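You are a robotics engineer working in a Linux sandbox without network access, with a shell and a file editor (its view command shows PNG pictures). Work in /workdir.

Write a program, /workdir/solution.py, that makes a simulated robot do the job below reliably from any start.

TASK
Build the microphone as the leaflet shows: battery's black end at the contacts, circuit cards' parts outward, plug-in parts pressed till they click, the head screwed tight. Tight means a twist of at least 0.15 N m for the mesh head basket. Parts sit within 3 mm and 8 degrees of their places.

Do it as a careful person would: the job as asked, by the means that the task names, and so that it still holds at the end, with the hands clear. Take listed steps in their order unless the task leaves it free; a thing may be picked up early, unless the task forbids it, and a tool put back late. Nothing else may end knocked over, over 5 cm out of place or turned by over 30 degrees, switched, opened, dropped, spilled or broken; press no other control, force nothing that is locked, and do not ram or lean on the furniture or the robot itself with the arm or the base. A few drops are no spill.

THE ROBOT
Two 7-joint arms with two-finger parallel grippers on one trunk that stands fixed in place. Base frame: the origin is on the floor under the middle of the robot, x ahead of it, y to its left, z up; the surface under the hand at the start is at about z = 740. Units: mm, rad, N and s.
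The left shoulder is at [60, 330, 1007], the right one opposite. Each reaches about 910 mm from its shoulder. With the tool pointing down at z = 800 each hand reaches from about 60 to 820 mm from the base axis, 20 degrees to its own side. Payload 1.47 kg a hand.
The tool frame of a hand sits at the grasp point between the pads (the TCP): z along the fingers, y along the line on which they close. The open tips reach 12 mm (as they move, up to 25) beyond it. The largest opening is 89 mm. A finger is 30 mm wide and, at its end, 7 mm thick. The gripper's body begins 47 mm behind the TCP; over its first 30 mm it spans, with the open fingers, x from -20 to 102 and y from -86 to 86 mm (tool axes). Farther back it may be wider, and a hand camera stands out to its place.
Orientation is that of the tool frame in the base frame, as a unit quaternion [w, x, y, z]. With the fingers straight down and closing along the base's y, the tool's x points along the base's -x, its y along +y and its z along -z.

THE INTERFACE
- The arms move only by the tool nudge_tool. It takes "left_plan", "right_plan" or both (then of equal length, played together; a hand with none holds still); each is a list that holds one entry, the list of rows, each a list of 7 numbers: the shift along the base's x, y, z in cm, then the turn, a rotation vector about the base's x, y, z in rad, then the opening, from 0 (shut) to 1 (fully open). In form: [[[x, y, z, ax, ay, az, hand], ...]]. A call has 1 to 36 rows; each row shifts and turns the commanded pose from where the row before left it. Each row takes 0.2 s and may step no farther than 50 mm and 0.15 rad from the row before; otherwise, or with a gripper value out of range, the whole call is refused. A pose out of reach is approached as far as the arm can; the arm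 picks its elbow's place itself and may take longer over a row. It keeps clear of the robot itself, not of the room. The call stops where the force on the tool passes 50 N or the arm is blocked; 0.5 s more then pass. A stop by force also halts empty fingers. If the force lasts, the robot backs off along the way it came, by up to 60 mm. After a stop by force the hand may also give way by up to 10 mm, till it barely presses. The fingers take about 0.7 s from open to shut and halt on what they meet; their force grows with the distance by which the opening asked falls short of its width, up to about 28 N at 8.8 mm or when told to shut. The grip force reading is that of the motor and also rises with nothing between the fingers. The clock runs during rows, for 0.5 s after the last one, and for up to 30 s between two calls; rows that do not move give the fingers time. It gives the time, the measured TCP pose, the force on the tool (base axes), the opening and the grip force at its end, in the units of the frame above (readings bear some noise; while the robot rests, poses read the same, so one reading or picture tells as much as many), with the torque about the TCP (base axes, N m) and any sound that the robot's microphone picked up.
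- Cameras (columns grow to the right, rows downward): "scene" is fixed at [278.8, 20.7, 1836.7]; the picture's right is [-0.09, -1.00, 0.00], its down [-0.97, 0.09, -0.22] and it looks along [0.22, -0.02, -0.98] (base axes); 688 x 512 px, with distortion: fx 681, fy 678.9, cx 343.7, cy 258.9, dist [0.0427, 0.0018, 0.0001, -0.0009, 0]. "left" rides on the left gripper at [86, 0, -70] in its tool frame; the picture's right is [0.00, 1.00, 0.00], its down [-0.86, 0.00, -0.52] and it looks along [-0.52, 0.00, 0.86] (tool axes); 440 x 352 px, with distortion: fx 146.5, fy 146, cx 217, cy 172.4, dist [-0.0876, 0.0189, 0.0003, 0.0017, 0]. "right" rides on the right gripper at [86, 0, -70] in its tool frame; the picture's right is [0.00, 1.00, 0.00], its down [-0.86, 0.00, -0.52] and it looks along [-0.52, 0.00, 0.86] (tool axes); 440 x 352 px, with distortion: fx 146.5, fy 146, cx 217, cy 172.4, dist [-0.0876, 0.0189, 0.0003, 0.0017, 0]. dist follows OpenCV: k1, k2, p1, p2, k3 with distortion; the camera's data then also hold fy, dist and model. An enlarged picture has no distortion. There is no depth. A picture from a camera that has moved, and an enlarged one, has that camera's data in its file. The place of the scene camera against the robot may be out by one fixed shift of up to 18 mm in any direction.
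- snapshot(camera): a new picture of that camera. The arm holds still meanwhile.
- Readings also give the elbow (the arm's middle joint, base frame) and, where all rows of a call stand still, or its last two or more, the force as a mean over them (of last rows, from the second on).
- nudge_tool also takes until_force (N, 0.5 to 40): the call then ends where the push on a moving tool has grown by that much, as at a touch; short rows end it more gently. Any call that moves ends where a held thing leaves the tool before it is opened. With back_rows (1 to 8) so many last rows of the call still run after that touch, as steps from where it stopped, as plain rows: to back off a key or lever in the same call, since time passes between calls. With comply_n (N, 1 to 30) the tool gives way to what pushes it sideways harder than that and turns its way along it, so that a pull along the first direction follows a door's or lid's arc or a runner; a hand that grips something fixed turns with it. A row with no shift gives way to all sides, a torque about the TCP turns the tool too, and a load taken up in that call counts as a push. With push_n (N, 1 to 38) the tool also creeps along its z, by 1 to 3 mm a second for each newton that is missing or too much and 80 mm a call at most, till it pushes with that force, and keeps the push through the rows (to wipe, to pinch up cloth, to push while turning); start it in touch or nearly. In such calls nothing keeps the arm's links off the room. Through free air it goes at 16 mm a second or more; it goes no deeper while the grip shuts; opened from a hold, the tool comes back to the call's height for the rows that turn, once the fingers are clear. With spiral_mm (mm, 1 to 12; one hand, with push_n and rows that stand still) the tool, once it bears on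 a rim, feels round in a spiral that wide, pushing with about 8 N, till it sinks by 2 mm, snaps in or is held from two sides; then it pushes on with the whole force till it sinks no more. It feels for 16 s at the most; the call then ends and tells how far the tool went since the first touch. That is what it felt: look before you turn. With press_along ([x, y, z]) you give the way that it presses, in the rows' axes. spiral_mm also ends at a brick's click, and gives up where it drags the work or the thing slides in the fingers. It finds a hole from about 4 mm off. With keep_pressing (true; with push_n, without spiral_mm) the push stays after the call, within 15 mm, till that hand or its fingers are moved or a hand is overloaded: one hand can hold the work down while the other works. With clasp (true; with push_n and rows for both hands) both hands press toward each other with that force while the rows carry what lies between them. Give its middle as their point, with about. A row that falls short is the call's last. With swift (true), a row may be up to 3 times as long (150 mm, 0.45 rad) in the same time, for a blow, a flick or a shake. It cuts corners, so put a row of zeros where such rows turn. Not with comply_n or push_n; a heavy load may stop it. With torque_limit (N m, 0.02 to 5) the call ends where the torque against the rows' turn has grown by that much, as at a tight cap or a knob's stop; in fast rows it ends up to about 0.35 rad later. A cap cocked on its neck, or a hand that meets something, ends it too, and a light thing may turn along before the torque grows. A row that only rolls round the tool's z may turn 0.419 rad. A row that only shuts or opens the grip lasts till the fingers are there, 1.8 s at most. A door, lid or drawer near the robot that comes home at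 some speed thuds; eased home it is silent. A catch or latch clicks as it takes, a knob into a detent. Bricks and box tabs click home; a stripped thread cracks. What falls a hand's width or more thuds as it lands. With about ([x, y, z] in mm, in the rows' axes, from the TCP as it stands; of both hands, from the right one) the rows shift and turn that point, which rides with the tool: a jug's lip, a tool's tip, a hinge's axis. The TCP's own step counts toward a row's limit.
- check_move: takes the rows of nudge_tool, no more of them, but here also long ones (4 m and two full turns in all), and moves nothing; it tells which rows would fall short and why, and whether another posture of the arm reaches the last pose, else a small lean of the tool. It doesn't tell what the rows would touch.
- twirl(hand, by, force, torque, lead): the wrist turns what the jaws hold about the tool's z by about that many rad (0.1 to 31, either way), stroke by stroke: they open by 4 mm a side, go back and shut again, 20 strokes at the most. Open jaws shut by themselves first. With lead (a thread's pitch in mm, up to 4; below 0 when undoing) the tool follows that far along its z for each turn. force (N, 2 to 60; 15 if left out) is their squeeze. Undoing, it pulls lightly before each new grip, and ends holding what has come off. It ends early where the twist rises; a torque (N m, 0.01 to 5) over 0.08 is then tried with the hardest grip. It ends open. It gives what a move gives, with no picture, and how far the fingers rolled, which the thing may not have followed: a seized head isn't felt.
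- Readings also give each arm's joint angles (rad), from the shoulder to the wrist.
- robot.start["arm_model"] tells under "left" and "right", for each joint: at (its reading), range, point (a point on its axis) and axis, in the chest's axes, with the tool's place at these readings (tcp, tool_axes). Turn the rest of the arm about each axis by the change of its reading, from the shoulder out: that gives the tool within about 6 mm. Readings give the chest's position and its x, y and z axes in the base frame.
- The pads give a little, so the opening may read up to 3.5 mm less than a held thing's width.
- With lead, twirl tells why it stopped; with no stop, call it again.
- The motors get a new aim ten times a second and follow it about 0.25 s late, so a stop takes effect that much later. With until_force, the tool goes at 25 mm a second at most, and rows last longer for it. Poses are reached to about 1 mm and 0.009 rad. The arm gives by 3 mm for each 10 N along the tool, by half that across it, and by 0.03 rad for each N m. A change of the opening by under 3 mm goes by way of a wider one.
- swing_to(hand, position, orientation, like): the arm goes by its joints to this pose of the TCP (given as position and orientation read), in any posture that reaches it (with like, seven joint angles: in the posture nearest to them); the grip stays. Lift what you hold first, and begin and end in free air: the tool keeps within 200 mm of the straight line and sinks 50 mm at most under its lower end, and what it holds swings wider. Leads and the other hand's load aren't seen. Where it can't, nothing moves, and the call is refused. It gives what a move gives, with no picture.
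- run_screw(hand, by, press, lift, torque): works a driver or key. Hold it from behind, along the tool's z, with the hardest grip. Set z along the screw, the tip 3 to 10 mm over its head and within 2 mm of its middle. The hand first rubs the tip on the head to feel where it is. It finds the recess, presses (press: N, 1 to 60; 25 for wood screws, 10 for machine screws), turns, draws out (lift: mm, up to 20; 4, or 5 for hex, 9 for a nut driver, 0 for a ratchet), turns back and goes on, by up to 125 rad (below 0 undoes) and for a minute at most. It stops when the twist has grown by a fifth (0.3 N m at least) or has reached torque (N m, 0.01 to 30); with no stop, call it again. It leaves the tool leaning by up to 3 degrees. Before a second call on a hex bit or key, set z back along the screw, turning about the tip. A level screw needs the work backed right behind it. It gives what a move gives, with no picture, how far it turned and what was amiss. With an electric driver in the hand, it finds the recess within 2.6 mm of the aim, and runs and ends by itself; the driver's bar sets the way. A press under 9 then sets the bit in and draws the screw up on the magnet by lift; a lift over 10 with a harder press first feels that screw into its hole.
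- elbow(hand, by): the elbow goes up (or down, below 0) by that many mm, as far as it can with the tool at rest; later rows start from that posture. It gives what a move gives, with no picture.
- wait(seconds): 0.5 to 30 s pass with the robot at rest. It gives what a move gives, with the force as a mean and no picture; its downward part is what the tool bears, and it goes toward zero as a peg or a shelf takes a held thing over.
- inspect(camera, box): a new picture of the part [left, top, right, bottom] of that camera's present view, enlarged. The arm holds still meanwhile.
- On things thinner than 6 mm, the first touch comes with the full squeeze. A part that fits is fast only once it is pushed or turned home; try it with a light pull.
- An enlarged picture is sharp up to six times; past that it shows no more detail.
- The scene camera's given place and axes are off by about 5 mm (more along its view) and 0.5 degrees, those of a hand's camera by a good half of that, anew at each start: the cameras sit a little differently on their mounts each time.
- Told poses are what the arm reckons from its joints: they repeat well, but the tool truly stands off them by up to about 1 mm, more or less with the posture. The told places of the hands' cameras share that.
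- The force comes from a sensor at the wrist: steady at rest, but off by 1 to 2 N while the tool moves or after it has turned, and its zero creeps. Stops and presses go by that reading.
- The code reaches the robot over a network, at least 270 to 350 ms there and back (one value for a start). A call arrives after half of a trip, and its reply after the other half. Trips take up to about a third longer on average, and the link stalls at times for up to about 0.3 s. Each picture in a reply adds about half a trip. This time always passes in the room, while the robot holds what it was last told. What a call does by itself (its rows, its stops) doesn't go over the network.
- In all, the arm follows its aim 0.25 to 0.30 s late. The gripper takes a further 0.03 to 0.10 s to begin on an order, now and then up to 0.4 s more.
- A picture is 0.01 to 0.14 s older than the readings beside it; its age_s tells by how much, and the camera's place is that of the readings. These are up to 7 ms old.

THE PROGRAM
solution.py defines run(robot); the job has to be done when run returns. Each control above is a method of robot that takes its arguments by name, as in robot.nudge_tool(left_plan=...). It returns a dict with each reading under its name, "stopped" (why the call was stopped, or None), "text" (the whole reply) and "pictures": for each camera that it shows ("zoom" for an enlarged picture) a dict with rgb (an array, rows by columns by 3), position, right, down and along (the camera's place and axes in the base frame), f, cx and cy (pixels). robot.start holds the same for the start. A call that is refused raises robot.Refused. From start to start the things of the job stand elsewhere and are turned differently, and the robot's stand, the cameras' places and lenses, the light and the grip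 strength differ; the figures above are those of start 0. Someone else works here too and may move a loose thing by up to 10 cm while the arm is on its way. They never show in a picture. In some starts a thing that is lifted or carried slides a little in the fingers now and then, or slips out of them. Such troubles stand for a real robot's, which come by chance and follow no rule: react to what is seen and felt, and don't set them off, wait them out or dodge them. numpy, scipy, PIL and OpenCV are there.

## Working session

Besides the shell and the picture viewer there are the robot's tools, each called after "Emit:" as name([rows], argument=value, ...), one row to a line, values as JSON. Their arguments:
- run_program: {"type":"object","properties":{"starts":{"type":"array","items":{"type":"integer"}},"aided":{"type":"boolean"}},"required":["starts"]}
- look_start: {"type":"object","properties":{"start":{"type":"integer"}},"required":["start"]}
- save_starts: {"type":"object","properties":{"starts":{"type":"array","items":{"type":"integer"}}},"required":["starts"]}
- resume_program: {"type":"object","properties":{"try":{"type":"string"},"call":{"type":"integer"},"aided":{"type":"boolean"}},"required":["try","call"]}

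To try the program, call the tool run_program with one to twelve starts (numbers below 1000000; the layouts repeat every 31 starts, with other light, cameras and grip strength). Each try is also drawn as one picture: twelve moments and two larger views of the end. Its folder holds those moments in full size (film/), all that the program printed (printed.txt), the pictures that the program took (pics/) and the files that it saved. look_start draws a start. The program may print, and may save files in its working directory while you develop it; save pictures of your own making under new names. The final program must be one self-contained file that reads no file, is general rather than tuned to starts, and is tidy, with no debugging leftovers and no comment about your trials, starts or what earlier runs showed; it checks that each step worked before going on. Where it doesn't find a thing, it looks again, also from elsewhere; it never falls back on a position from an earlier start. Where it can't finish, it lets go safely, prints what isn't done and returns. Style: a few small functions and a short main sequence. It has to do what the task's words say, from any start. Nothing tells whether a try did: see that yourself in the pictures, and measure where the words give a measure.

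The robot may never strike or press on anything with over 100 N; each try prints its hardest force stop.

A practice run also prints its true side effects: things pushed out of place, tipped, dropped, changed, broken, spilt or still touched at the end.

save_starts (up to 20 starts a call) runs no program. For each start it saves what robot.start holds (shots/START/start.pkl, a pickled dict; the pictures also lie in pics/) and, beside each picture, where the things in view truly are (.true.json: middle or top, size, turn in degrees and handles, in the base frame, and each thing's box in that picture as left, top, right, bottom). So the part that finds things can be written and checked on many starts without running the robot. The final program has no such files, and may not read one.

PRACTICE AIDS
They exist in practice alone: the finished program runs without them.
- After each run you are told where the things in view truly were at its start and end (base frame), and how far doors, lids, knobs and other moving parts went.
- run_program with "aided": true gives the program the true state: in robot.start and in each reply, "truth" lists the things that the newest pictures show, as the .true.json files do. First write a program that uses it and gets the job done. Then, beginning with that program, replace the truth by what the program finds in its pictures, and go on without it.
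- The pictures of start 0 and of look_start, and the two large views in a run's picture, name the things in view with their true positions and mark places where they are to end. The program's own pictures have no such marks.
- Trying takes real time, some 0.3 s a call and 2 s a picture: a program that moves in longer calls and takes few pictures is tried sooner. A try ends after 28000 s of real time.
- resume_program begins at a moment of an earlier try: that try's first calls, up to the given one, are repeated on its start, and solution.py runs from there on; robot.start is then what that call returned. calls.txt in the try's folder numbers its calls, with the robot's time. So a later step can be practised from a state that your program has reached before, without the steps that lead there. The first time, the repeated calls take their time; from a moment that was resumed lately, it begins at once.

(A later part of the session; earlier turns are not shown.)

```bash
cd /workdir && cat src/g_plan.py src/h_bench.py
```

```text
# ---------------------------------------------------------------- choosing a grip

# Grips that differ only in where the pads lie: the tool's poses in the part's frame, how poorly
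# each holds, and the part's width there.
Grips = namedtuple("Grips", "poses costs width")
# A place for the tool, with the arm's joints and the fingers' opening there.
Stand = namedtuple("Stand", "cost pose joints opening")
Plan = namedtuple("Plan", "cost hand grip width take put")


def likenesses(kind):
    """The turns that leave a part as it is."""
    count = PARTS[kind].turns or 24
    turns = [turn(Z, 360 * k / count) for k in range(count)]
    if kind in REVERSIBLE:
        turns += [T @ pose(2 * SHAPES[kind].centre) @ turn(X, 180) for T in turns]
    return np.array(turns)


def nearest_likeness(kind, T, reference):
    """The pose that looks like T and is turned least from reference."""
    options = T @ likenesses(kind)
    T = options[np.einsum("nij,ij->n", options[:, :3, :3], reference[:3, :3]).argmax()]
    return T if PARTS[kind].turns else T @ turn(Z, heading(T[:3, :3].T @ reference[:3, 0]))


def pad_cost(part, patch, forward, aside, end):
    """How poorly a pad holds this patch when it points forward and its end lies there."""
    inward = np.c_[(end - patch) @ forward, 16 - np.abs((patch - end) @ aside), 36 - (end - patch) @ forward].min(axis=1)
    held = patch[inward > 0]
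    if len(held) < 2 or inward.max() < 3:
        return np.inf
    spread = np.sqrt(held.var(axis=0).sum()) + 1
    lever = norm(held.mean(axis=0) - [0, part.middle])
    off_middle = (held.mean(axis=0) - end) @ aside
    return (2.5 / spread) ** 2 + (5.5 / inward.max()) ** 2 + part.weight * lever / spread / 5 + (off_middle / 12) ** 2


@functools.cache
def grips(kind):
    """The ways to hold a part, by pinch and lean of the tool."""
    part, tree, found = PARTS[kind], cKDTree(SHAPES[kind].points), []
    for pinch, lean in itertools.product(part.pinches, np.arange(-105, 106, 15)):
        patch = np.array(list(itertools.product(*[np.linspace(a, b, int((b - a) / 1.5) + 1) for a, b in pinch[2:]])))
        forward, aside = turn(X, lean)[1:3, 1:3] @ [0, -1], turn(X, lean)[1:3, 1]
        spheres, span = hand_balls(pinch.width + 0.8), max(8, np.ptp(patch @ aside) / 2 - 6)
        options = []
        for depth, offset in itertools.product((4, 5, 6, 7.5, 9, 12, 16, 22, 30, 38, 46), np.linspace(-span, span, 5)):
            end = ((patch @ forward).min() + depth) * forward + ((patch @ aside).mean() + offset) * aside
            options.append((pad_cost(part, patch, forward, aside, end) + pinch_cost(lean), end - tip(pinch.width) * forward))
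        for side in (1, -1) if part.turns == 1 else (1,):
            poses = np.array([turn(Z, pinch.heading) @ pose((0, *middle)) @ turn(X, lean) @ turn(Z, 90 * side) @ DOWN
                              for _, middle in options])
            costs = np.array([cost for cost, _ in options])
            gaps = tree.query(carried(poses, spheres)[..., :3], distance_upper_bound=50)[0] - spheres[:, 3]
            fine = (costs < 8) & (gaps.min(axis=1) > -0.2) & (gaps[:, -len(BODY_BALLS):].min(axis=1) > 6)
            if fine.any():
                found.append(Grips(poses[fine], costs[fine], pinch.width))
    return found


def pinch_cost(lean):
    return 0.25 * np.radians(lean) ** 2


def room_costs(space, poses, width, opening):
    """How cramped a hand is at each of these poses, shut and open, and on its way back from there."""
    fingers = carried(poses, np.vstack([finger_balls(width), finger_balls(opening)]))
    body = carried(poses, BODY_BALLS)
    costs, low = np.full(len(poses), np.inf), space.above(fingers)
    clear = (low > 0.3) & (space.above(body) > 8)
    if clear.any():
        back = np.c_[-poses[clear, :3, 2], np.zeros(clear.sum())][:, None]
        near = np.minimum(space.beside(fingers[clear], 6), space.beside(fingers[clear, 1::2] + 25 * back, 6))
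        wide = np.min([space.beside(body[clear] + way, 20) for way in (0, 50 * back, 100 * back, [0, 0, 45, 0])], axis=0)
        cost = 2 * (1 - near / 6) ** 2 + 2 * (1 - wide / 20) ** 2 + 2 * np.clip(1 - low[clear] / 3, 0, 1) ** 2
        costs[clear] = np.where((near > 0.3) & (wide > 5), cost, np.inf)
    return costs


def reach_costs(hand, space, poses, lift):
    """How strained the arm is at each of these poses and at that lift above them; and its joints."""
    costs, joints = np.full(len(poses), np.inf), np.zeros((len(poses), 7))
    slope = np.arccos(np.clip(-poses[:, 2, 2], -1, 1))
    tried = np.flatnonzero((norm(poses[:, :3, 3] - 150 * poses[:, :3, 2] - hand.arm.shoulder) < 800) & (slope < 1.85))
    if len(tried):
        joints[tried], ok = hand.arm.solve(poses[tried])
        tried = tried[ok]
    if len(tried):
        raised, ok = hand.arm.solve(pose(lift * Z) @ poses[tried], joints[tried])
        gap = space.gap(hand.arm.link_balls(hand.arm.forward(joints[tried])[1]))
        strain = hand.arm.strain(joints[tried]) + hand.arm.strain(raised) / 2
        costs[tried] = np.where(ok & (gap > 5), strain + 1 - gap / 25 + 0.4 * slope[tried] ** 2, np.inf)
    return costs, joints


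class Site:
    """Where a hand is to take or put a part: the poses that the part may have there, and the room round it."""

    def __init__(self, space, poses, lift, openings):
        self.space, self.poses, self.lift, self.openings = space, np.asarray(poses), lift, openings

    def reach(self, hand, families):
        """For each family of grips (row) and pose of the part (column) the cost of reaching there."""
        middles = np.array([family.poses[family.costs.argmin()] for family in families])
        costs, _ = reach_costs(hand, self.space, (self.poses[None] @ middles[:, None]).reshape(-1, 4, 4), self.lift)
        return costs.reshape(len(families), -1)

    def room(self, family, reach):
        """For each grip of a family the least cost here, and the tool's pose and the opening for it."""
        columns = [k for k in np.argsort(reach)[:12] if reach[k] < reach.min() + 2]
        poses = self.poses[columns][None] @ family.poses[:, None]
        openings = [min(family.width + extra, WIDE) for extra in self.openings]
        costs = np.stack([room_costs(self.space, poses.reshape(-1, 4, 4), family.width, opening).reshape(poses.shape[:2])
                          + reach[columns] + 0.7 * k for k, opening in enumerate(openings)], axis=2)
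        column, opening = np.unravel_index(costs.reshape(len(poses), -1).argmin(axis=1), costs.shape[1:])
        return costs.min(axis=(1, 2)), poses[np.arange(len(poses)), column], np.array(openings)[opening]

    def stand(self, hand, cost, T, opening):
        reach, joints = reach_costs(hand, self.space, T[None], self.lift)
        return Stand(cost, T, joints[0], opening) if np.isfinite(reach[0]) else None


def best_plan(hands, families, sites):
    """The hand and grip that serve these sites best, with a stand at each; None if there is none."""
    ranked, best = [], None
    for hand in hands:
        reaches = [site.reach(hand, families) for site in sites]
        for family, *rows in zip(families, *reaches):
            ranked.append((family.costs.min() + sum(row.min() for row in rows), hand, family, rows))
    for bound, hand, family, rows in sorted((entry for entry in ranked if np.isfinite(entry[0])), key=lambda entry: entry[0]):
        if best and bound + 0.6 * (best.cost - ranked_bound) + 0.1 >= best.cost:
            break
        rooms = [site.room(family, row) for site, row in zip(sites, rows)]
        totals = family.costs + sum(room[0] for room in rooms)
        k = totals.argmin()
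        if totals[k] < (best.cost if best else np.inf):
            stands = [site.stand(hand, *(column[k] for column in room)) for site, room in zip(sites, rooms)]
            if all(stands):
                best, ranked_bound = Plan(totals[k], hand, family.poses[k], family.width, stands[0], stands[-1]), bound
    return best




# ---------------------------------------------------------------- keeping track of the bench

STATIONS = [(460, 240), (540, 420), (380, 170), (580, 220)]  # where the hands look from, each on its side


def station_pose(hand, number):
    x, y = STATIONS[number % len(STATIONS)]
    return pose((x, y * hand.side, 1200)) @ turn(Y, -15) @ turn(Z, 180) @ DOWN


def overview(hand):
    ys = sorted([-140 * hand.side, 690 * hand.side])
    view = hand.overview(np.array([225, ys[0]]), np.array([970, ys[1]]))
    dumpview(view, 'over_%s_%d' % (hand.name, CALLS[0])) #DEV
    return view


class Bench:
    """The hands, and what is known of the things on the table."""

    def __init__(self, robot):
        self.hands = [Hand(robot, name) for name in ("left", "right")]
        self.base, self.holders, self.leaflet = Thing("base"), Thing("holders"), Thing("leaflet")
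        self.loose = [Thing(step.kind) for step in STEPS]
        self.in_holders = {}
        for kind, T in HELD:
            self.in_holders[next(part for part in self.loose if part.kind == kind and part not in self.in_holders)] = T
        self.parked, self.surveys = set(), 0

    @property
    def mat(self):
        return self.holders.pose

    @property
    def floor(self):
        return Floor(self.mat, self.base.pose)

    def things(self, *without):
        """All that stands on the table in a known place."""
        without = [*without, *[hand.load for hand in self.hands]]
        return [thing for thing in (self.base, self.holders, self.leaflet, *self.loose)
                if thing.pose is not None and thing not in without]

    def space(self, *without):
        return Space(self.things(*without), self.mat)

    def others(self, *without):
        return [(thing.shape, thing.pose) for thing in self.things(*without)]

    def park(self, hand, space=None):
        if hand not in self.parked:
            hand.travel(space or self.space(), pose((250, 480 * hand.side, 1130)) @ turn(Z, 180 + 40 * hand.side) @ DOWN)
            self.parked.add(hand)

    def use(self, hand, space=None):
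        """Takes the other hand out of this one's way."""
        self.park(self.hands[hand is self.hands[0]], space)
        self.parked.discard(hand)
        return hand

    def sights(self, hand_views, point, *without):
        """Sights in which all things but these are struck out."""
        sights = [Sight(view, hand.white, point, self.base.pose) for hand, view in hand_views]
        for sight, thing in itertools.product(sights, self.things(*without)):
            sight.cover(thing.shape.pieces[thing is self.base:], thing.pose)
        return sights

    def find_base(self, hand_views):
        """Finds the desk base anew in overviews."""
        plain = Thing("base")
        sights = [Sight(view, hand.white, self.mat[:3, 3]) for hand, view in hand_views]
        for sight in sights:
            sight.keep_to_table()
            sight.cover(self.leaflet.shape.pieces, self.leaflet.pose)
        find_parts([plain], sights, Floor(self.mat))
        log('base found', plain.quality, shortpose(plain.pose)) #DEV
        if plain.quality < 0.4:
            raise Setback("the desk base is not to be seen")
        self.base.pose = plain.pose

    def first_look(self):
        """Finds the mat, the leaflet and the desk base from high above."""
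        for number in range(len(STATIONS)):
            try:
                for hand in self.hands:
                    hand.swing(station_pose(hand, number))
                hand_views = [(hand, overview(hand)) for hand in self.hands]
                for hand, view in hand_views:
                    hand.white = mat_tint(view)
                sights = [Sight(view, hand.white, view.eye * [1, 1, 0] + TABLE * Z) for hand, view in hand_views]
                self.set_mat(find_mat(sights))
                self.leaflet.pose = find_leaflet(sights, self.mat)
                self.find_base(hand_views)
                return hand_views
            except Setback as setback:
                print(setback)
        raise Setback("the kit is not to be seen")

    def set_mat(self, T):
        self.holders.pose = T
        for part, place_on_mat in self.in_holders.items():
            part.pose = T @ place_on_mat

    def calibrate(self, hand, first_view):
        """Finds how the hand's camera sits, from the fingers and from views of the desk base or the holders."""
        space = Space(self.things(), shifted(self.mat, 112 * Z))
        self.use(hand, space)
        target, middle = self.base, place(self.base.pose, TOP * Z)
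        if norm((middle - hand.arm.shoulder)[:2]) > 700:
            target, middle = self.holders, place(self.mat, (-290 * hand.side * np.sign(-self.mat[1, 0]), 50, 10))
        out, views = heading(middle - hand.arm.shoulder), [first_view]
        for yaw, rise in ((90, 58), (180, 75), (270, 58)):
            level = turn(Z, out + yaw * hand.side) @ DOWN
            eye = middle + (np.cos(np.radians(rise)) * level[:3, 0] / np.sin(np.radians(rise)) + Z) * (980 - middle[2])
            tools = [turn(turn(Z, out)[:3, 1], -lean) @ level for lean in (rise // 5, 25, 40)]
            tools = np.array([shifted(T, eye - place(T, CAMERA[:3, 3])) for T in tools])
            postures, ok = hand.arm.solve(tools)
            for k in np.flatnonzero(ok & (space.gap(carried(tools, hand.balls())) > 10))[:1]:
                hand.travel(space, tools[k], postures[k])
                views.append(hand.view(middle[None], 125))
                dumpview(views[-1], 'calib_%d' % CALLS[0]) #DEV
        T, correction = fit_mount(target.shape, target.pose, views, finger_shape(hand.opening))
        hand.mount = nudged(hand.mount, correction)
        log('calib', hand.name, target.kind, len(views), shortpose(T), correction * [1, 1, 1, 57, 57, 57]) #DEV
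        if target is self.base:
            self.base.pose = T
        self.park(hand, space)

    def survey(self):
        """Looks the whole bench over, each time from other places, and finds the loose parts."""
        for hand in sorted(self.hands, key=lambda hand: hand in self.parked):
            hand.travel(Space(self.things(), shifted(self.mat, 112 * Z)), station_pose(hand, self.surveys))
        self.parked.clear()
        self.surveys += 1
        self.read_overviews([(hand, overview(hand)) for hand in self.hands])

    def read_overviews(self, hand_views):
        views, level = [view for _, view in hand_views], trust((5, 5, 0.01), (0.002, 0.002, 1))
        self.set_mat(fit(MAT_WITH_HOLDERS, self.mat, views, level, self.others(self.holders), 4.0))
        self.leaflet.pose = fit(self.leaflet.shape, self.leaflet.pose, views, level, reach=4.0)
        fits = [(fit(self.base.shape, self.base.pose, [view], level, reach=4.0), view) for view in views]
        share = max(support(self.base.shape, T, [view])[0] for T, view in fits)
        log('survey base %.2f' % share, 'mat', shortpose(self.mat)) #DEV
        if share < 0.45:
            self.find_base(hand_views)
        parts = [part for part in self.loose if part not in (*self.in_holders, *[hand.load for hand in self.hands])]
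        sights = self.sights(hand_views, self.mat[:3, 3], *parts)
        for sight in sights:
            sight.keep_to_table()
        find_parts(parts, sights, self.floor)
        log('survey', ' '.join('%s %.2f%s' % (p.kind, p.quality, offtruth(p)) for p in parts)) #DEV

    def examine(self, hand, part, views):
        """Finds a part exactly in close views."""
        near = [thing for thing in self.things(part) if thing in self.loose
                and norm(thing.centre - part.centre) < thing.shape.radius + part.shape.radius + 25]
        for thing in near:
            thing.pose = fit(thing.shape, thing.pose, views, trust(1.5, 2), self.others(thing), 2.0)
        sights, others = self.sights([(hand, view) for view in views], part.centre, part), self.others(part)
        if part in self.in_holders:
            poses = [fit(part.shape, part.pose, views, trust((3, 3, 0.7), (2, 2, 1)), others, 4.0)]
        else:
            poses = [rest_fit(part.kind, part.pose, views, self.floor, others)]
            poses += search(part.kind, part.centre, sights, self.floor, others, 5)
        guesses = [judge(part.shape, T, sights, others) for T in poses]
        best = max(guesses, key=lambda guess: guess.score)
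        log('examine', part.kind, ['%.0f/%.2f' % (g.score, g.quality) for g in guesses], shortpose(best.pose), difference(part.pose, nearest_likeness(part.kind, best.pose, part.pose), part.shape.centre) * [1, 1, 1, 57, 57, 57]) #DEV
        for v in views: dumpview(v, 'exam_%d_%d' % (CALLS[0], views.index(v)), kind=part.kind, T=best.pose, T0=part.pose, white=hand.white, mat=self.mat, base=self.base.pose, things=[(t.kind, t.pose) for t in self.things(part)]) #DEV
        if best.quality < 0.2 and support(part.shape, best.pose, views, others)[0] < 0.45:
            self.lose(part)
            raise Setback("the %s is not where it was seen" % part.kind)
        part.pose = nearest_likeness(part.kind, best.pose, part.pose)

    def refit_base(self, wide_views, close_views):
        """Finds the desk base exactly, most of all where the close views show it."""
        shape, others = self.base.shape, self.others(self.base)
        T = fit(shape, self.base.pose, wide_views, trust((4, 4, 0.7), (0.15, 0.15, 2)), others, 4.0)
        share = support(shape, T, wide_views, others)[0]
        log('refit base', share, difference(self.base.pose, T) * [1, 1, 1, 57, 57, 57]) #DEV
        if share < 0.4:
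            raise Setback("the desk base is not where it was seen")
        self.base.pose = fit(shape, T, close_views, trust((0.6, 0.6, 0.4), (0.03, 0.03, 0.1)), others, 1.0)
        log('    local', support(shape, self.base.pose, close_views, others), difference(T, self.base.pose)[:3], shortpose(self.base.pose)) #DEV
        for v in close_views: dumpview(v, 'site_%d_%d' % (CALLS[0], close_views.index(v)), T=self.base.pose, blockers=[b[1] for b in v.blockers], built=BUILT[:]) #DEV

    def lose(self, part):
        part.pose = None
        self.in_holders.pop(part, None)

    def build_in(self, part, seat):
        BUILT.append((part.kind, seat)) #DEV
        self.loose.remove(part)
        self.base.shape = Shape(*self.base.shape.pieces, *[piece.moved(seat) for piece in part.shape.pieces])
```

```bash
cd /workdir && cat src/i_job.py dev/rec.py dev/exp2.py tools/lib.py tools/det.py; cat tools/detall.sh; ls runs
```

```text
# ---------------------------------------------------------------- taking and putting

PRESS = 20  # N with which parts are pressed home
TWIST = 0.25  # N m with which the basket is screwed tight


def stand_off(space, goal, opening):
    """The nearest pose behind goal in which the open hand is clear of everything."""
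    options = [backed(goal, distance) for distance in range(20, 130, 8)]
    return options[np.argmax(space.beside(carried(options, hand_balls(opening))) > 8)]


def check_hold(hand, width):
    """Sees where the part sits in the fingers now."""
    part, closing = hand.load, hand.pose[:3, 1]
    foot = part.corners[part.shape.corners[:, 2] < 20]
    views = [hand.view(points).unblocked(1) for points in (part.corners, foot)[:1 + (part.shape.radius > 35)]]
    level = unit(np.cross(closing, Z + 0.01 * X))
    axes, pivot = np.c_[level, closing, np.cross(level, closing)], place(hand.pose, (tip(width) - 6) * Z) - part.centre
    steady = fit(part.shape, part.pose, views, trust((0.4, 0.3, 0.5), (0.6, 1.5, 0.6), axes, pivot), reach=2.0)
    slid = fit(part.shape, part.pose, views, trust((1, 0.3, 4), (0.6, 10, 0.6), axes, pivot), reach=8.0)
    shares = [support(part.shape, T, views)[0] for T in (steady, slid)]
    log('hold', np.round(shares, 2), hand.opening, *[difference(hand.grasp, inverse(hand.pose) @ T, part.shape.centre) * [1, 1, 1, 57, 57, 57] for T in (steady, slid)]) #DEV
    dumpview(views[0], 'hold_%d' % CALLS[0], kind=part.kind, T=steady, T1=slid, T0=part.pose) #DEV
    if max(shares) < 0.25 or not -4.5 < hand.opening - width < 3:
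        raise Setback("the %s is not held well" % part.kind)
    part.pose = slid if shares[1] > shares[0] + 0.08 else steady
    hand.grasp = inverse(hand.pose) @ part.pose


def take(bench, part, plan):
    """Looks at the part and picks it up; False if it lies otherwise than the plan had it."""
    hand, seen, opening = bench.use(plan.hand), part.pose, plan.take.opening
    hand.asked = opening
    stand = stand_off(bench.space(), plan.take.pose, opening)
    bench.examine(hand, part, *hand.two_views(bench.space(), stand, plan.take.joints, part.corners))
    change, goal = difference(seen, part.pose, part.shape.centre), part.pose @ inverse(seen) @ plan.take.pose
    if norm(change[:3]) > 4 or norm(change[3:]) > 0.1 or bench.space(part).gap(carried([goal], hand_balls(opening))) < -0.5:
        return False
    stand = stand_off(bench.space(), goal, opening)
    hand.arrive(stand, tip(plan.width) * Z, goal[:3, 2])
    hand.line(shifted(hand.aim, goal[:3, 3] - stand[:3, 3]), 6, until_force=6)
    log('at part', difference(goal, hand.pose)[:3], hand.force) #DEV
    if norm(hand.pose[:3, 3] - goal[:3, 3]) > 2.5:
        raise Setback("the fingers did not get round the %s" % part.kind)
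    planned = inverse(goal) @ part.pose
    play = difference(planned, inverse(hand.pose) @ part.pose, place(inverse(planned), tip(plan.width) * Z))
    hand.grip(0)
    if not -4.5 < hand.opening - plan.width < 3:
        raise Setback("the fingers did not close on the %s" % part.kind)
    hand.load, hand.grasp = part, nudged(planned, play * [1, 0, 1, 0, 1, 0], place(inverse(planned), tip(plan.width) * Z))
    bench.in_holders.pop(part, None)
    if not hand.line(shifted(hand.aim, 22 * Z), 6, until_force=8) and hand.reply["stopped"]:
        raise Setback("the %s did not come free" % part.kind)
    check_hold(hand, plan.width)
    return True


def let_go(hand, opening):
    """Opens the fingers and draws them back."""
    part, hand.load = hand.load, None
    hand.grip(opening)
    depth = tip(opening) - place(inverse(hand.pose), part.corners)[:, 2].min() if part else 20
    hand.line(backed(hand.aim, np.clip(depth, 0, 50) + 20), 12)


def height_above(bench, part, seat):
    return (inverse(bench.base.pose @ seat) @ part.pose)[2, 3]


def clear_height(bench, part, seat):
    """How far above its seat a part must hang to clear what is built."""
    points = place(inverse(seat), bench.base.shape.points)
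    return points[norm(points[:, :2]) < norm(part.shape.corners[:, :2]).max() + 3, 2].max()


def feel_home(bench, hand, step, seat):
    """Lowers the held part from just above its first touch and presses it; tells whether it went home."""
    part = hand.load
    left = lambda: height_above(bench, part, seat) - step.drop
    hand.line(shifted(hand.aim, -(left() + 1) * Z), 4, until_force=4)
    log('touch: left %.1f of %.1f' % (left(), step.entry - step.drop), hand.force) #DEV
    heard = hand.reply.get("heard")
    if left() > max(2.5, step.entry - step.drop - 3.5):
        dumpview(hand.view(part.corners), 'touch_%d' % CALLS[0], kind=part.kind, T=part.pose) #DEV
        hand.push(PRESS if not step.drop else 10, spiral_mm=3)
    elif not step.drop or left() > 2.5:
        hand.push(PRESS if not step.drop else 10)
    log('pushed: left %.1f' % left(), hand.force, difference(bench.base.pose @ seat, part.pose) * [1, 1, 1, 57, 57, 57]) #DEV
    return left() < 2.5


def insert(bench, step, plan):
    """Carries the held part to its place and sets it in; gives its seat."""
    hand, part, base = plan.hand, plan.hand.load, bench.base
    seat = shifted(inverse(base.pose) @ plan.put.pose @ inverse(plan.grip), -step.drop * Z)
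    seat = step.seat @ nearest_likeness(part.kind, np.eye(4), inverse(step.seat) @ seat)
    above = lambda height: base.pose @ shifted(seat, height * Z) @ inverse(hand.grasp)
    clear = clear_height(bench, part, step.seat)
    site = place(step.seat, lathe((min(part.shape.size[0], 50) + 10, step.entry)))
    for attempt in range(3):
        wide, close = hand.two_views(bench.space(), above(clear + 14), plan.put.joints,
                                     place(base.pose, SHAPES["base"].corners), place(base.pose, site))
        check_hold(hand, plan.width)
        bench.refit_base(wide, close)
        hand.line(above(clear + 11))
        hand.arrive(above(clear + 3), place(hand.grasp @ inverse(seat), step.seat[:3, 3]), -Z)
        if feel_home(bench, hand, step, seat):
            let_go(hand, plan.put.opening)
            return seat
        hand.line(shifted(hand.pose, (clear + 14 - height_above(bench, part, seat)) * Z), 6, until_force=10)
    raise Setback("the %s does not go in" % part.kind)


def check_seat(bench, hand, part, seat):
    """Sees whether a part sits in its place."""
    base = bench.base
    views = [hand.view(part.corners)]
    wide = [hand.view(place(base.pose, SHAPES["base"].corners))]
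    base.pose = fit(base.shape, base.pose, wide + views, trust((2, 2, 0.3), (0.1, 0.1, 1)), bench.others(base), 2.0)
    T = fit(part.shape, base.pose @ seat, views, trust((0.4, 0.4, 4), 2), bench.others(part), 4.0)
    share, off = support(part.shape, T, views, bench.others(part))[0], difference(base.pose @ seat, T, part.shape.centre)
    log('SEAT', part.kind, '%.2f' % share, off * [1, 1, 1, 57, 57, 57], truthrel(part.kind, seat)) #DEV
    dumpview(views[0], 'seat_%d' % CALLS[0], kind=part.kind, T=T) #DEV


def screw_tight(bench):
    """Screws the basket down from above."""
    space = bench.space()
    tools = np.array([bench.base.pose @ pose((0, 40, 142 + 50)) @ turn(Z, yaw) @ DOWN for yaw in range(0, 360, 15)])
    options = [(hand, *reach_costs(hand, space, tools, 50)) for hand in bench.hands]
    hand, costs, joints = min(options, key=lambda option: option[1].min())
    k = np.argmin(costs + 0.2 * joints[:, 6] ** 2)
    bench.use(hand).asked = 70
    hand.travel(space, backed(tools[k], 50), joints[k])
    hand.arrive(tools[k], np.zeros(3), -Z)
    for _ in range(3):
        reply = hand.call("twirl", by=25.0, force=15, torque=TWIST, lead=2.0)
        log('twirl', reply['text'], shortpose(hand.pose), truthrel('basket', STEPS[-2].seat)) #DEV
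        hand.view(hand.pose[None, :3, 3], 60); log(truthrel('basket', STEPS[-2].seat), TRUTH.get('microphone desk base')) #DEV
        if "twist" in reply["text"]:
            break
    let_go(hand, 70)


def build(bench, step):
    part = next(part for part in bench.loose if part.kind == step.kind)
    for attempt in range(4):
        if part.pose is None:
            bench.survey()
            continue
        space, likes = bench.space(part), likenesses(part.kind)
        seat = shifted(bench.base.pose @ step.seat, step.drop * Z)
        plan = best_plan(bench.hands, grips(part.kind), [
            Site(space, part.pose @ likes, 45, (20, 12, 6)),
            Site(space, seat @ likes[:24], clear_height(bench, part, step.seat) - step.drop + 15, (8,))])
        if plan is None:
            raise Setback("no hand can bring the %s to its place" % part.kind)
        log('=====', part.kind, plan.hand.name, '%.1f' % plan.cost, plan.width, place(plan.grip, [0, 0, tip(plan.width)]), 'lean %.0f' % angle(plan.grip[:3, 2], -Z), plan.take.opening) #DEV
        if take(bench, part, plan):
            seat = insert(bench, step, plan)
            check_seat(bench, plan.hand, part, seat)
            bench.build_in(part, seat)
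            if step.kind == "basket":
                screw_tight(bench)
            return
    raise Setback("the %s could not be taken" % part.kind)


def prepare(robot):
    bench = Bench(robot)
    for hand, view in sorted(bench.first_look(), key=lambda pair: -norm(pair[0].arm.shoulder - bench.base.centre)):
        bench.calibrate(hand, view)
    bench.survey()
    return bench
# ---- development only
import pickle, time, os, traceback
from PIL import Image
np.set_printoptions(precision=2,suppress=True,linewidth=200)
np.set_printoptions(legacy='1.25')
TILES=[]; LOG=open('log.txt','w'); T0=time.time(); CALLS=[0]; TRUTH={}; SIMT=[0]
def log(*a): print(f'[{CALLS[0]} {SIMT[0]:.0f}s {time.time()-T0:.0f}r]',*a,file=LOG,flush=True)
def shortpose(T):
    z=T[:3,2]; return f"({T[0,3]:.1f},{T[1,3]:.1f},{T[2,3]:.1f}) yaw {heading(T[:3,0]):.1f} z({z[0]:.3f},{z[1]:.3f},{z[2]:.2f})"
class Rec:
    def __init__(s,r): s.r=r; s.start=r.start; s.Refused=r.Refused; s.take(r.start)
    def take(s,r):
        SIMT[0]=r.get('t',SIMT[0])
        seen={}
        for t in r.get('truth') or []: seen.setdefault(t['name'],[]).append(t)
        TRUTH.update(seen)
    def __getattr__(s,n):
        f=getattr(s.r,n)
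        def g(**k):
            r=f(**k); CALLS[0]+=1; s.take(r)
            extra={a:b for a,b in r.items() if not a.startswith(('left_','right_','chest','left j','right j')) and a not in('text','t','pictures','truth','taken') and b and n not in('inspect',) and not a.startswith('stopped in')}; extra={a:(b[:90] if a=='stopped' else b) for a,b in extra.items()}
            if extra: log('   ',n,{a:b for a,b in k.items() if 'plan' not in a and a not in('like','position','orientation')},extra)
            return r
        return g
def dumpview(v,name,**more):
    cv2.imwrite(name+'.jpg',v.rgb[...,::-1],[1,96,cv2.IMWRITE_JPEG_SAMPLING_FACTOR,cv2.IMWRITE_JPEG_SAMPLING_FACTOR_444])
    pickle.dump(dict(camera=v.camera,f=v.f,centre=v.centre,tool=v.tool,opening=v.opening,truth=dict(TRUTH),**more),open(name+'.pkl','wb'))
KINDS={'microphone desk base':'base','rubber damping ring':'rubber ring','preamp circuit card':'card','microphone body tube':'tube','brass trim ring':'brass ring','nine volt battery':'battery','microphone frame':'frame','capsule deck':'deck','capsule saddle':'saddle','microphone capsule':'capsule','mesh head basket':'basket','battery cover':'battery cover','gain knob':'gain knob','mute button cap':'mute cap','pop filter':'pop filter'}
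def truepose(t):
    s=SHAPES[KINDS[t['name']]]; c=s.centre.copy()
    T=pose(t['centre'])@turn(Z,t['yaw'])
    if t['tilt']>45: T=T@turn(X,90)
    return T@pose(-c)
def trueworld(truth):
    th=[Thing(KINDS[t['name']],truepose(t)) for t in truth if t['name'] in KINDS]
    p=[t for t in th if t.kind=='pop filter'][0]; b=[t for t in th if t.kind=='brass ring'][0]; c=[t for t in th if t.kind=='card']
    far=max(c,key=lambda t:t.pose[1,3]); yaw=heading(p.pose[:3,3]-far.pose[:3,3])-heading(np.array([655,-35,0]))
    M=turn(Z,yaw); M[:3,3]=b.pose[:3,3]-place(M,[185,5,0]); M[2,3]=749
    th+=[Thing('holders',M),Thing('leaflet',M@pose((50,200,-9)))]
    return th,M
BUILT=[]
def truthof(kind): return [t for n,l in TRUTH.items() for t in l if KINDS.get(n)==kind]
def offtruth(p):
    ts=truthof(p.kind)
    if p.pose is None: return ' NONE'
    if not ts: return ''
    t=min(ts,key=lambda t:norm(p.centre-t['centre'])); e=norm(p.centre-t['centre']); dt=angle(p.pose[:3,2],Z)
    if p.kind in REVERSIBLE: dt=min(dt,180-dt)
    return f" (BAD e{e:.0f} t{dt-t['tilt']:.0f})" if e>4 or abs(dt-t['tilt'])>7 else ''
def truthrel(kind,seat):
    b=truthof('base')
    if not b or not truthof(kind): return ''
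    B=truepose(b[0]); S=B@seat; c=place(S,SHAPES[kind].centre); t=min(truthof(kind),key=lambda t:norm(c-t['centre']))
    return f"TRUE off {t['centre']-c} yaw {(t['yaw']-heading(S[:3,0])+45)%90-45:.0f} tilt {t['tilt']} foot {t['foot_top_z'][0]-B[2,3]:.0f}"
def save_state(bench,k):
    """all of the bench as plain data"""
    th=lambda t:(t.kind,t.pose,t.quality)
    d=dict(step=k,base=bench.base.pose,holders=bench.holders.pose,leaflet=bench.leaflet.pose,loose=[th(t) for t in bench.loose],built=BUILT,surveys=bench.surveys,
           parked=[h.name for h in bench.parked],hands=[dict(mount=h.mount,white=h.white,aim=h.aim,asked=h.asked) for h in bench.hands],start=START[0],calls=CALLS[0],held={bench.loose.index(p):T for p,T in bench.in_holders.items()})
    pickle.dump(d,open(f'state_{k}.pkl','wb')); log('STATE',k,'at call',CALLS[0])
START=[None]
def load_state(robot,path):
    d=pickle.load(open(path,'rb')); now=robot.start; START[0]=robot.start=d['start']; CALLS[0]=d['calls']
    b=Bench(robot); b.base.pose,b.holders.pose,b.leaflet.pose,b.surveys=d['base'],d['holders'],d['leaflet'],d['surveys']
    b.loose=[Thing(k,T) for k,T,q in d['loose']]; b.parked={h for h in b.hands if h.name in d['parked']}
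    b.in_holders={b.loose[k]:T for k,T in d['held'].items()}
    for kind,seat in d['built']: t=Thing(kind); b.loose.append(t); b.build_in(t,seat)
    now=robot.wait(seconds=0.5)
    for h,e in zip(b.hands,d['hands']): h.__dict__.update(e); h.note(now)
    return b,d['step']
def run(robot):
    robot=Rec(robot)
    try:
        if RESUME: bench,first=load_state(robot,RESUME)
        else: START[0]={k:v for k,v in robot.start.items() if k!='truth'}; bench,first=prepare(robot),0
        for k,step in list(enumerate(STEPS))[first:UPTO]:
            save_state(bench,k); build(bench,step)
        for h in bench.hands: bench.park(h)
    except Exception as e: log(traceback.format_exc()[-1500:]); print('FAILED',repr(e)[:200])
RESUME=None; UPTO=15
import sys,glob,pickle,os,time
sys.path.insert(0,'/workdir/tools')
exec(''.join(open(f).read() for f in sorted(glob.glob('/workdir/src/*.py'))))
from rect import tile
np.set_printoptions(precision=2,suppress=True,linewidth=200)
def loadview(n,mount=None,hand=True):
    d=pickle.load(open(n+'.pkl','rb'))
    if 'camera' in d:
        rgb=cv2.imread(n+'.jpg')[...,::-1].copy()
        cam=d['camera'] if mount is None else d['tool']@mount
        v=View(rgb,cam,d['f'],d['centre'],d['tool'] if d.get('tool') is not None else np.eye(4),d.get('opening',88))
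        if not hand: v.blockers=[]
    else:
        rgb=cv2.imread(n+'.png')[...,::-1].copy()
        v=View(rgb,camera_pose(d),d['f'],(d['cx'],d['cy']),np.eye(4),88); v.blockers=[]
    v.d=d; v.name=n
    return v
def overlay(v,items,k=2,crop=None,gamma=1,others=()):
    im=cv2.resize((255*(v.rgb/255.)**gamma).astype('u1'),None,fx=k,fy=k,interpolation=cv2.INTER_CUBIC)
    for n,(s,T) in enumerate(items):
        p,uv,nn,l=v.outline(s,T,[o for o in items if o[1] is not T]+list(others))
        for u in (uv+.5)*k-.5: cv2.circle(im,(int(u[0]*16),int(u[1]*16)),10,[(255,0,255),(0,255,255),(255,255,0),(0,255,0)][n%4],-1,cv2.LINE_AA,4)
    if crop is not None:
        c=(v.project(crop[0])*k).astype(int); h=int(crop[1]*v.scale(crop[0])*k)
        im=im[max(0,c[1]-h):c[1]+h,max(0,c[0]-h):c[0]+h]
    return im
def sp(T):
    z=T[:3,2]; return f"({T[0,3]:.2f},{T[1,3]:.2f},{T[2,3]:.2f}) yaw {heading(T[:3,0]):.2f} z({z[0]:.3f},{z[1]:.3f},{z[2]:.2f})"
def fitdims(make,P,free,groups,reach=(2,1,.6,.6),spread=None,sigma=1.0,mounts=True,poseprior=None,verbose=True,viewshift=0):
    """groups: list of dict(T=pose, views=[...], others=[]); each view has .key naming its camera"""
    P=dict(P); keys=sorted({v.key for g in groups for v in g['views'] if v.key}) if mounts else []
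    allv=[v for g in groups for v in g['views']]
    nP=len(free); n=nP+6*len(groups)+6*len(keys)+(3*len(allv) if viewshift else 0); P0=dict(P); M={k:np.eye(4) for k in keys}
    for g in groups: g.setdefault('T0',g['T'])
    for v in allv: v.sh=np.zeros(3)
    for w in reach:
        s=make(P); trees=[]
        for f in free:
            e=make({**P,f:P[f]+.02}).edges; trees.append((cKDTree(np.c_[e[:,:3],np.abs(e[:,3:6])*5]),e))
        ms=[]; W=np.zeros((n,n)); pull=np.zeros(n)
        for i,f in enumerate(free): W[i,i]=1/sigma**2; pull[i]=P0[f]-P[f]
        for gi,g in enumerate(groups):
            T=g['T']; a=nP+6*gi; W[a:a+6,a:a+6]=g.get('W',trust(10,3)); pull[a:a+6]=difference(T,g['T0'],s.centre)
            for v in g['views']:
                off,cl,ln,sl=match_edges(v,s,T,g.get('others',()),w*1.5)
                if not len(off): continue
                rows=s.outline(place(inverse(T),v.eye)); rows=rows[v.shows(place(T,rows[:,:3]),g.get('others',()))]
                J=np.zeros((len(off),n)); J[:,a:a+6]=sl[:,:6]
                if v.key in keys: b=nP+6*len(groups)+6*keys.index(v.key); J[:,b:b+6]=sl[:,7:]
                if viewshift: b=nP+6*len(groups)+6*len(keys)+3*allv.index(v); J[:,b:b+3]=sl[:,7:10]
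                for i,(tr,e) in enumerate(trees):
                    k=tr.query(np.c_[rows[:,:3],np.abs(rows[:,3:6])*5])[1]; d=e[k,:3]-rows[:,:3]
                    d-=rows[:,3:6]*np.sum(d*rows[:,3:6],1)[:,None]; d[norm(d)>.1]=0
                    J[:,i]=np.sum((d/.02)@T[:3,:3].T*sl[:,:3],1)
                ms.append((off,cl,ln,J))
        for ki,k in enumerate(keys):
            b=nP+6*len(groups)+6*ki; W[b:b+6,b:b+6]=trust(4,.5); pull[b:b+6]=difference(M[k],np.eye(4))
        if viewshift:
            for vi,v in enumerate(allv):
                b=nP+6*len(groups)+6*len(keys)+3*vi; W[b:b+3,b:b+3]=np.eye(3)/viewshift**2; pull[b:b+3]=-v.sh
        st=solve_step(ms,np.geomspace(w/2,max(w/4,.15),6),W,pull)
        for i,f in enumerate(free): P[f]+=st[i]
        for gi,g in enumerate(groups): g['T']=nudged(g['T'],st[nP+6*gi:nP+6*gi+6],s.centre)
        for ki,k in enumerate(keys):
            b=nP+6*len(groups)+6*ki; ch=nudged(np.eye(4),st[b:b+6]); M[k]=M[k]@ch
            for v in allv:
                if v.key==k: v.camera=v.camera@ch
        if viewshift:
            for vi,v in enumerate(allv):
                b=nP+6*len(groups)+6*len(keys)+3*vi; v.sh+=st[b:b+3]; v.camera=v.camera@pose(st[b:b+3])
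    if verbose:
        print(' '.join(f'{f}={P[f]:.2f}' for f in free))
        for k in keys: d=difference(np.eye(4),M[k]); print(k,d[:3],np.degrees(d[3:]))
    return P,M
exec(open('/workdir/tools/surv.py').read())
os.chdir('/tmp'); exec(open('/workdir/dev/rec.py').read()); os.chdir('/workdir')
def log(*a): print(*a,flush=True)
def dumpview(*a,**k): pass
class FakeRobot:
    def __init__(s,n): s.start=pickle.load(open(f'/workdir/shots/{n}/start.pkl','rb'))
def alltruth(n):
    th={}
    for c in ['scene','left','right']:
        for t in json.load(open(f'/workdir/shots/{n}/pics/000_{c}.true.json'))['things']: th[(t['name'],tuple(t['centre']))]=t
    TRUTH.clear()
    for t in th.values(): TRUTH.setdefault(t['name'],[]).append(t)
def detect(run,show=None,which=1):
    t0=time.time(); n=int(run.split('start')[1])%31; b=Bench(FakeRobot(n%20)); alltruth(n) if n<20 else TRUTH.clear()
    name=lambda h:(sorted(glob.glob(f'{run}/over_{h}_*.pkl'),key=lambda f:int(f.split('_')[-1][:-4])) or [f'{run}/{h}.pkl']*2)[which][:-4]
    hv=[(h,loadview(name(h.name))) for h in b.hands]
    for h,v in hv: h.white=mat_tint(v)
    S=[Sight(v,h.white,np.array([600,0,749])) for h,v in hv]
    b.set_mat(find_mat(S)); b.leaflet.pose=find_leaflet(S,b.mat)
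    L=log; globals()['log']=lambda *a:L(n,*a,'%.0fs'%(time.time()-t0)) if a[0]=='survey' else 0
    b.find_base(hv); b.read_overviews(hv); globals()['log']=L
    if show:
        items=b.others()+[(SHAPES['mat'],b.mat)]
        ims=[overlay(v,items,1,gamma=.7) for h,v in hv]; cv2.imwrite(show,cv2.resize(np.hstack(ims)[...,::-1],None,fx=.7,fy=.7,interpolation=cv2.INTER_AREA))
    return b,hv
if __name__=='__main__':
    for a in sys.argv[1:]: detect('runs/'+a,f'view/d{a}.png')
cd /workdir; export OMP_NUM_THREADS=1 OPENBLAS_NUM_THREADS=1
(python3 tools/det.py 64 65 67 68 69 71 73 > /tmp/d1 2>&1 & python3 tools/det.py 72 74 75 76 79 46 > /tmp/d2 2>&1; wait); cat /tmp/d1 /tmp/d2
002_start1
003_start1
004_start0
004_start4
005_start4
006_start4
007_start4
008_start4
009_start35
009_start4
010_start33
010_start34
010_start36
010_start37
010_start38
010_start40
010_start41
010_start42
010_start43
010_start44
010_start45
010_start46
011_start46
012_start64
012_start65
012_start67
012_start68
012_start69
012_start71
012_start72
012_start73
012_start74
012_start75
012_start76
012_start79
013_start0
013_start4
```

```bash
cd /workdir && cat runs/013_start0/log.txt | cut -c1-330 | head -40; cat runs/013_start4/log.txt | cut -c1-250 | head -80; cat tools/surv.py
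```

```text
[36 8s 35r] base found 0.8261292412717176 (496.5,-8.0,747.6) yaw -90.1 z(0.001,-0.010,1.00)
[43 50s 46r] calib left base 3 (499.7,-10.1,748.7) yaw -90.2 z(-0.000,-0.001,1.00) [ 0.6  -3.34 -2.38 -0.22 -0.01  0.13]
[50 69s 57r] calib right base 3 (501.4,-10.6,748.0) yaw -90.0 z(-0.000,-0.001,1.00) [ 1.62 -1.12 -0.71 -0.28  0.22 -0.49]
[87 79s 84r] survey base (0.33859500101103296, 3570.7250701271714) (499.5,-7.8,748.1) yaw -89.9 z(-0.000,-0.001,1.00) mat (479.8,-9.1,749.1) yaw -89.8 z(0.000,0.000,1.00)
[87 79s 90r] base found 0.8447935362288972 (497.6,-9.1,748.0) yaw -90.3 z(0.005,-0.009,1.00)
[87 79s 138r] survey battery 0.43 rubber ring 0.73 mute cap 0.74 gain knob 0.61 battery cover 0.70 frame 0.46 card 0.17 card 0.12 tube 0.57 deck 0.79 (BAD e2 t180) saddle 0.77 capsule 0.54 brass ring 0.34 (BAD e448 t89) basket 0.45 (BAD e7 t2) pop filter 0.52
[87 79s 138r] STATE 0 at call 87
[87 79s 141r] Traceback (most recent call last):
  File "solution.py", line 1828, in run
    save_state(bench,k); build(bench,step)
                         ~~~~~^^^^^^^^^^^^
  File "solution.py", line 1734, in build
    raise Setback("no hand can bring the %s to its place" % part.kind)
<run_path>.Setback: no hand can bring the battery to its place

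[36 8s 35r] base found 0.8145727112793605 (546.6,-59.3,747.9) yaw -89.8 z(0.005,0.014,1.00)
[43 53s 46r] calib left base 3 (550.2,-59.7,748.3) yaw -89.1 z(-0.000,0.001,1.00) [ 0.31 -1.4  -5.5  -0.14  0.56 -0.78]
[50 72s 57r] calib right base 3 (549.5,-59.4,748.7) yaw -90.3 z(0.002,-0.001,1.00) [ 3.02  0.68 -0.58  0.19 -0.37  0.46]
[87 84s 87r] survey base (0.4648121306996421, 3144.801744523697) (549.4,-59.9,748.7) yaw -90.2 z(0.002,-0.001,1.00) mat (529.3,-58.4,749.2) yaw -90.2 z(0.000,0.002,1.00)
[87 84s 137r] survey battery 0.45 rubber ring 0.79 mute cap 0.81 gain knob 0.68 (BAD e408 t83) battery cover 0.92 frame 0.03 NONE card 0.15 card 0.12 tube 0.69 deck 0.83 saddle 0.82 capsule 0.63 brass ring 0.42 (BAD e492 t14) basket 0.37 (BAD e6 t0) 
[87 84s 137r] STATE 0 at call 87
[87 84s 139r] ===== battery left 2.0 26.4 [ 0.   13.5  12.86] lean 15 46.4
[92 144s 155r] examine battery ['1805/0.38', '1802/0.38', '815/0.23', '806/0.23', '177/0.07'] (576.2,157.9,749.5) yaw -164.8 z(-0.009,0.019,1.00) [-0.76 -0.14  0.64 -1.3  -0.24  0.05]
[93 147s 157r]    arrive miss [-0.56 -0.23  0.02]
[94 148s 158r]    arrive miss [-0.14  0.   -0.01]
[95 150s 159r] at part [-0.11  0.31  0.38] [ 0.2  0.2 -0.1]
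[98 153s 162r] hold [0.77 0.78] 26.5 [-0.13  0.04 -0.03  0.17  0.59 -0.34] [-0.21  0.05  0.05  0.16  0.75 -0.34]
[105 163s 171r] hold [0.75 0.76] 26.5 [-0.02 -0.02  0.    0.1   0.16 -0.14] [-0.14 -0.02  0.1   0.1   0.13 -0.14]
[105 163s 171r] refit base 0.6906936192717015 [ 2.12  1.1  -0.6   0.07 -0.04  0.99]
[105 163s 171r]     local (0.7934150043122848, 496.21858035610546) [-0.25  0.01 -0.03] (551.3,-58.8,748.1) yaw -89.2 z(0.001,-0.002,1.00)
[107 167s 173r]    arrive miss [ 0.2  -0.14  0.  ]
[108 169s 174r] touch: left -1.5 of 6.0 [ 0.6 -0.7 -0.8]
[108 169s 174r] pushed: left -1.5 [ 0.6 -0.7 -0.8] [ 0.12  0.23  4.49  0.33  0.05 -0.19]
[112 171s 177r] SEAT battery 0.80 [ 0.11  0.23  0.71  0.09 -1.86 -0.27] TRUE off [-0.65  1.    1.8 ] yaw -0 tilt 0 foot 25
[112 171s 177r] STATE 1 at call 112
[112 171s 185r] ===== rubber ring left 1.1 43.7 [0. 0. 4.] lean 0 63.7
[116 187s 194r] examine rubber ring ['3916/0.62', '3906/0.62'] (682.4,30.0,748.6) yaw 2.5 z(-0.003,0.011,1.00) [-1.22 -1.28 -0.47 -0.41 -0.51  0.01]
[117 190s 196r]    arrive miss [ 0.33  0.13 -0.  ]
[118 192s 197r]    arrive miss [-0.17 -0.67  0.01]
[119 193s 197r]    arrive miss [ 0.23  0.14 -0.  ]
[120 194s 198r] at part [ 0.   -0.72 -0.34] [0.3 0.1 0.1]
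[123 198s 203r] hold [0.77 0.85] 43.2 [ 0.09 -0.06 -0.12  0.06 -0.3   0.01] [ 0.61 -0.06 -0.66  0.07 -0.23  0.01]
[130 205s 211r] hold [0.81 0.87] 43.2 [ 0.11 -0.05 -0.11  0.05  0.01  0.1 ] [ 0.57 -0.05 -0.59  0.05  0.09  0.1 ]
[130 205s 211r] refit base 0.6096724030609322 [ 0.16 -1.47 -0.42  0.03 -0.01 -0.25]
[130 205s 211r]     local (0.7899527122626654, 340.7852301809946) [0.66 0.1  0.44] (551.7,-60.0,748.2) yaw -89.4 z(-0.001,-0.002,1.00)
[132 209s 212r]    arrive miss [ 0.68 -0.41  0.  ]
[133 210s 213r]    arrive miss [-0.64  0.59  0.  ]
[134 212s 214r]    arrive miss [ 0.18 -0.91  0.  ]
[135 213s 215r]    arrive miss [-0.72  0.49  0.  ]
[136 214s 217r]     nudge_tool {'until_force': 4} {'stopped': 'stopped in row 3 (left hand): the force on the tool changed by as much as was asked; the c'}
[136 214s 217r] touch: left 13.5 of 14.0 [-0.3  0.4  0.2]
[138 219s 224r]     nudge_tool {'push_n': 20.0, 'press_along': [0, 0, -1], 'spiral_mm': 3} {'stopped': 'stopped in row 8 (left hand): it sank and bears again, or is held from two sides; the comm', 'the left tool went since the first touch': [-1.4, 1.
[138 219s 224r]    push 20 {'spiral_mm': 3} t: 219.2
left_position: [590.2, -59.1, 798.9]
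left_orientation: [0.001, 0.71, -0.704, -0.001]
left_wrist_force: [-0.6, -0.4, 0.5]
left_mean force: [-2.5, 1.21, 7.29]
left_wrist_torque: [0.01, -0.01, 0.0]
left_opening: 43.2
left_finger_force: 21.5
left_joint angles: [0.73, 0.836, -0.141, 1.309, 0.126 [-0.6 -0.4  0.5]
[138 219s 224r] pushed: left -0.1 [-0.6 -0.4  0.5] [-1.47  0.91 -0.13 -0.05  0.11 -0.24]
[142 223s 228r] SEAT rubber ring 0.88 [-0.11 -0.02  1.54  0.12  0.14  0.11] TRUE off [0.  1.  1.5] yaw -34 tilt 0 foot 25
[142 223s 228r] STATE 2 at call 142
[142 223s 229r] ===== mute cap right 0.6 17.8 [ 0.   -0.02  7.32] lean 15 37.8
[147 238s 238r] examine mute cap ['1259/0.64', '1259/0.64', '861/0.48', '905/0.41', '843/0.44', '433/0.22'] (530.8,-447.5,749.0) yaw 33.6 z(0.005,-0.000,1.00) [ 1.5  -0.7  -0.84  0.4   0.08  1.25]
[148 241s 239r]    arrive miss [ 0.53 -0.6   0.03]
[149 242s 239r]    arrive miss [0.5  0.05 0.12]
[150 244s 240r]    arrive miss [-0.51  0.35 -0.06]
[151 245s 241r]    arrive miss [0.2  0.2  0.07]
[152 247s 242r] at part [ 0.46 -0.06  0.45] [ 0.   0.4 -0.2]
[155 250s 245r] hold [0.87 0.88] 17.9 [-0.28  0.03 -0.34 -0.05  0.21  0.05] [-0.28  0.03 -0.38 -0.05  0.41  0.05]
[162 260s 256r] hold [0.93 0.93] 17.9 [-0.09 -0.01 -0.01  0.04 -0.04 -0.06] [-0.13 -0.01  0.03  0.03  0.32 -0.05]
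[162 260s 256r] refit base 0.4391241897561742 [-1.42  0.39  0.72 -0.16  0.36 -0.99]
[162 260s 256r]     local (0.5752478652035309, 197.269441078116) [-0.42  0.57  0.01] (548.9,-59.2,748.6) yaw -90.2 z(0.002,0.003,1.00)
[164 264s 258r]    arrive miss [-0.06 -0.28  0.  ]
[165 266s 260r]     nudge_tool {'until_force': 4} {'stopped': 'stopped in row 3 (right hand): the force on the tool changed by as much as was asked; the '}
[165 266s 260r] touch: left 2.2 of 7.0 [ 1.1 -2.2  0.4]
[166 268s 264r]     nudge_tool {'push_n': 20.0, 'press_along': [0, 0, -1]} {'heard': 'snap'}
[166 268s 264r]    push 20 {}  [-7.8 -6.5 20.1]
[166 268s 264r] pushed: left 0.5 [-7.8 -6.5 20.1] [ 1.13 -1.15  0.52  0.02 -0.17  0.09]
[170 271s 268r] SEAT mute cap 0.96 [ 0.18 -0.03  0.63 -0.26  0.19  0.11] TRUE off [0.   0.   1.65] yaw 0 tilt 0 foot 27
[170 271s 268r] STATE 3 at call 170
[170 271s 277r] ===== gain knob left 4.4 25.3 [ 0.   -4.87 12.43] lean 60 45.3
[175 292s 287r] examine gain knob ['0/0.00'] (575.6,180.9,761.2) yaw 13.6 z(0.223,-0.966,0.13) [ 4.19  0.79  0.72 -0.22 -0.51 -3.38]
[175 292s 287r] Traceback (most recent call last):
  File "solution.py", line 1828, in run
    save_state(bench,k); build(bench,step)
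                         ~~~~~^^^^^^^^^^^^
  File "solution.py", line 1736, in build
    if take(bench, part, plan):
       ~~~~^^^^^^^^^^^^^^^^^^^
  File "solution.py", line 1613, in take
    bench.examine(hand, part, *hand.two_views(bench.space(), stand, plan.take.joints, part.corners))
    ~~~~~~~~~~~~~^^^^^^^^^^^^^^^^^^^^^^^^^^^^^^^^^^^^^^^^^^^^^^^^^^^^^^^^^^^^^^^^^^^^^^^^^^^^^^^^^^^
exec(open('/workdir/tools/lib.py').read())
import json
KINDS={'microphone desk base':'base','rubber damping ring':'rubber ring','preamp circuit card':'card','microphone body tube':'tube','brass trim ring':'brass ring','nine volt battery':'battery','microphone frame':'frame','capsule deck':'deck','capsule saddle':'saddle','microphone capsule':'capsule','mesh head basket':'basket','battery cover':'battery cover','gain knob':'gain knob','mute button cap':'mute cap','pop filter':'pop filter'}
RUNS=[f'runs/012_start{s}' for s in [64, 65, 67, 68, 69, 71, 72, 73, 74, 75, 76, 79]]
def truth(run):
    s=int(run.split('start')[1])%31
    return json.load(open(f'/workdir/shots/{s}/pics/000_scene.true.json'))['things']
def truepose(t):
    s=SHAPES[KINDS[t['name']]]
    T=pose(t['centre'])@turn(Z,t['yaw'])
    if t['tilt']>45: T=T@turn(X,90)
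    return T@pose(-s.centre)
class Q(dict):
    __getattr__=dict.__getitem__
def truemat(tt):
    g=lambda n:[np.array(t['centre']) for t in tt if KINDS[t['name']]==n]
    far=max(g('card'),key=lambda c:c[1]); yaw=heading(g('pop filter')[0]-far)-heading(np.array([655,-36,0]))
    M=turn(Z,yaw); M[:3,3]=g('brass ring')[0]-place(M,[185,5,0]); M[2,3]=749
    return M
```

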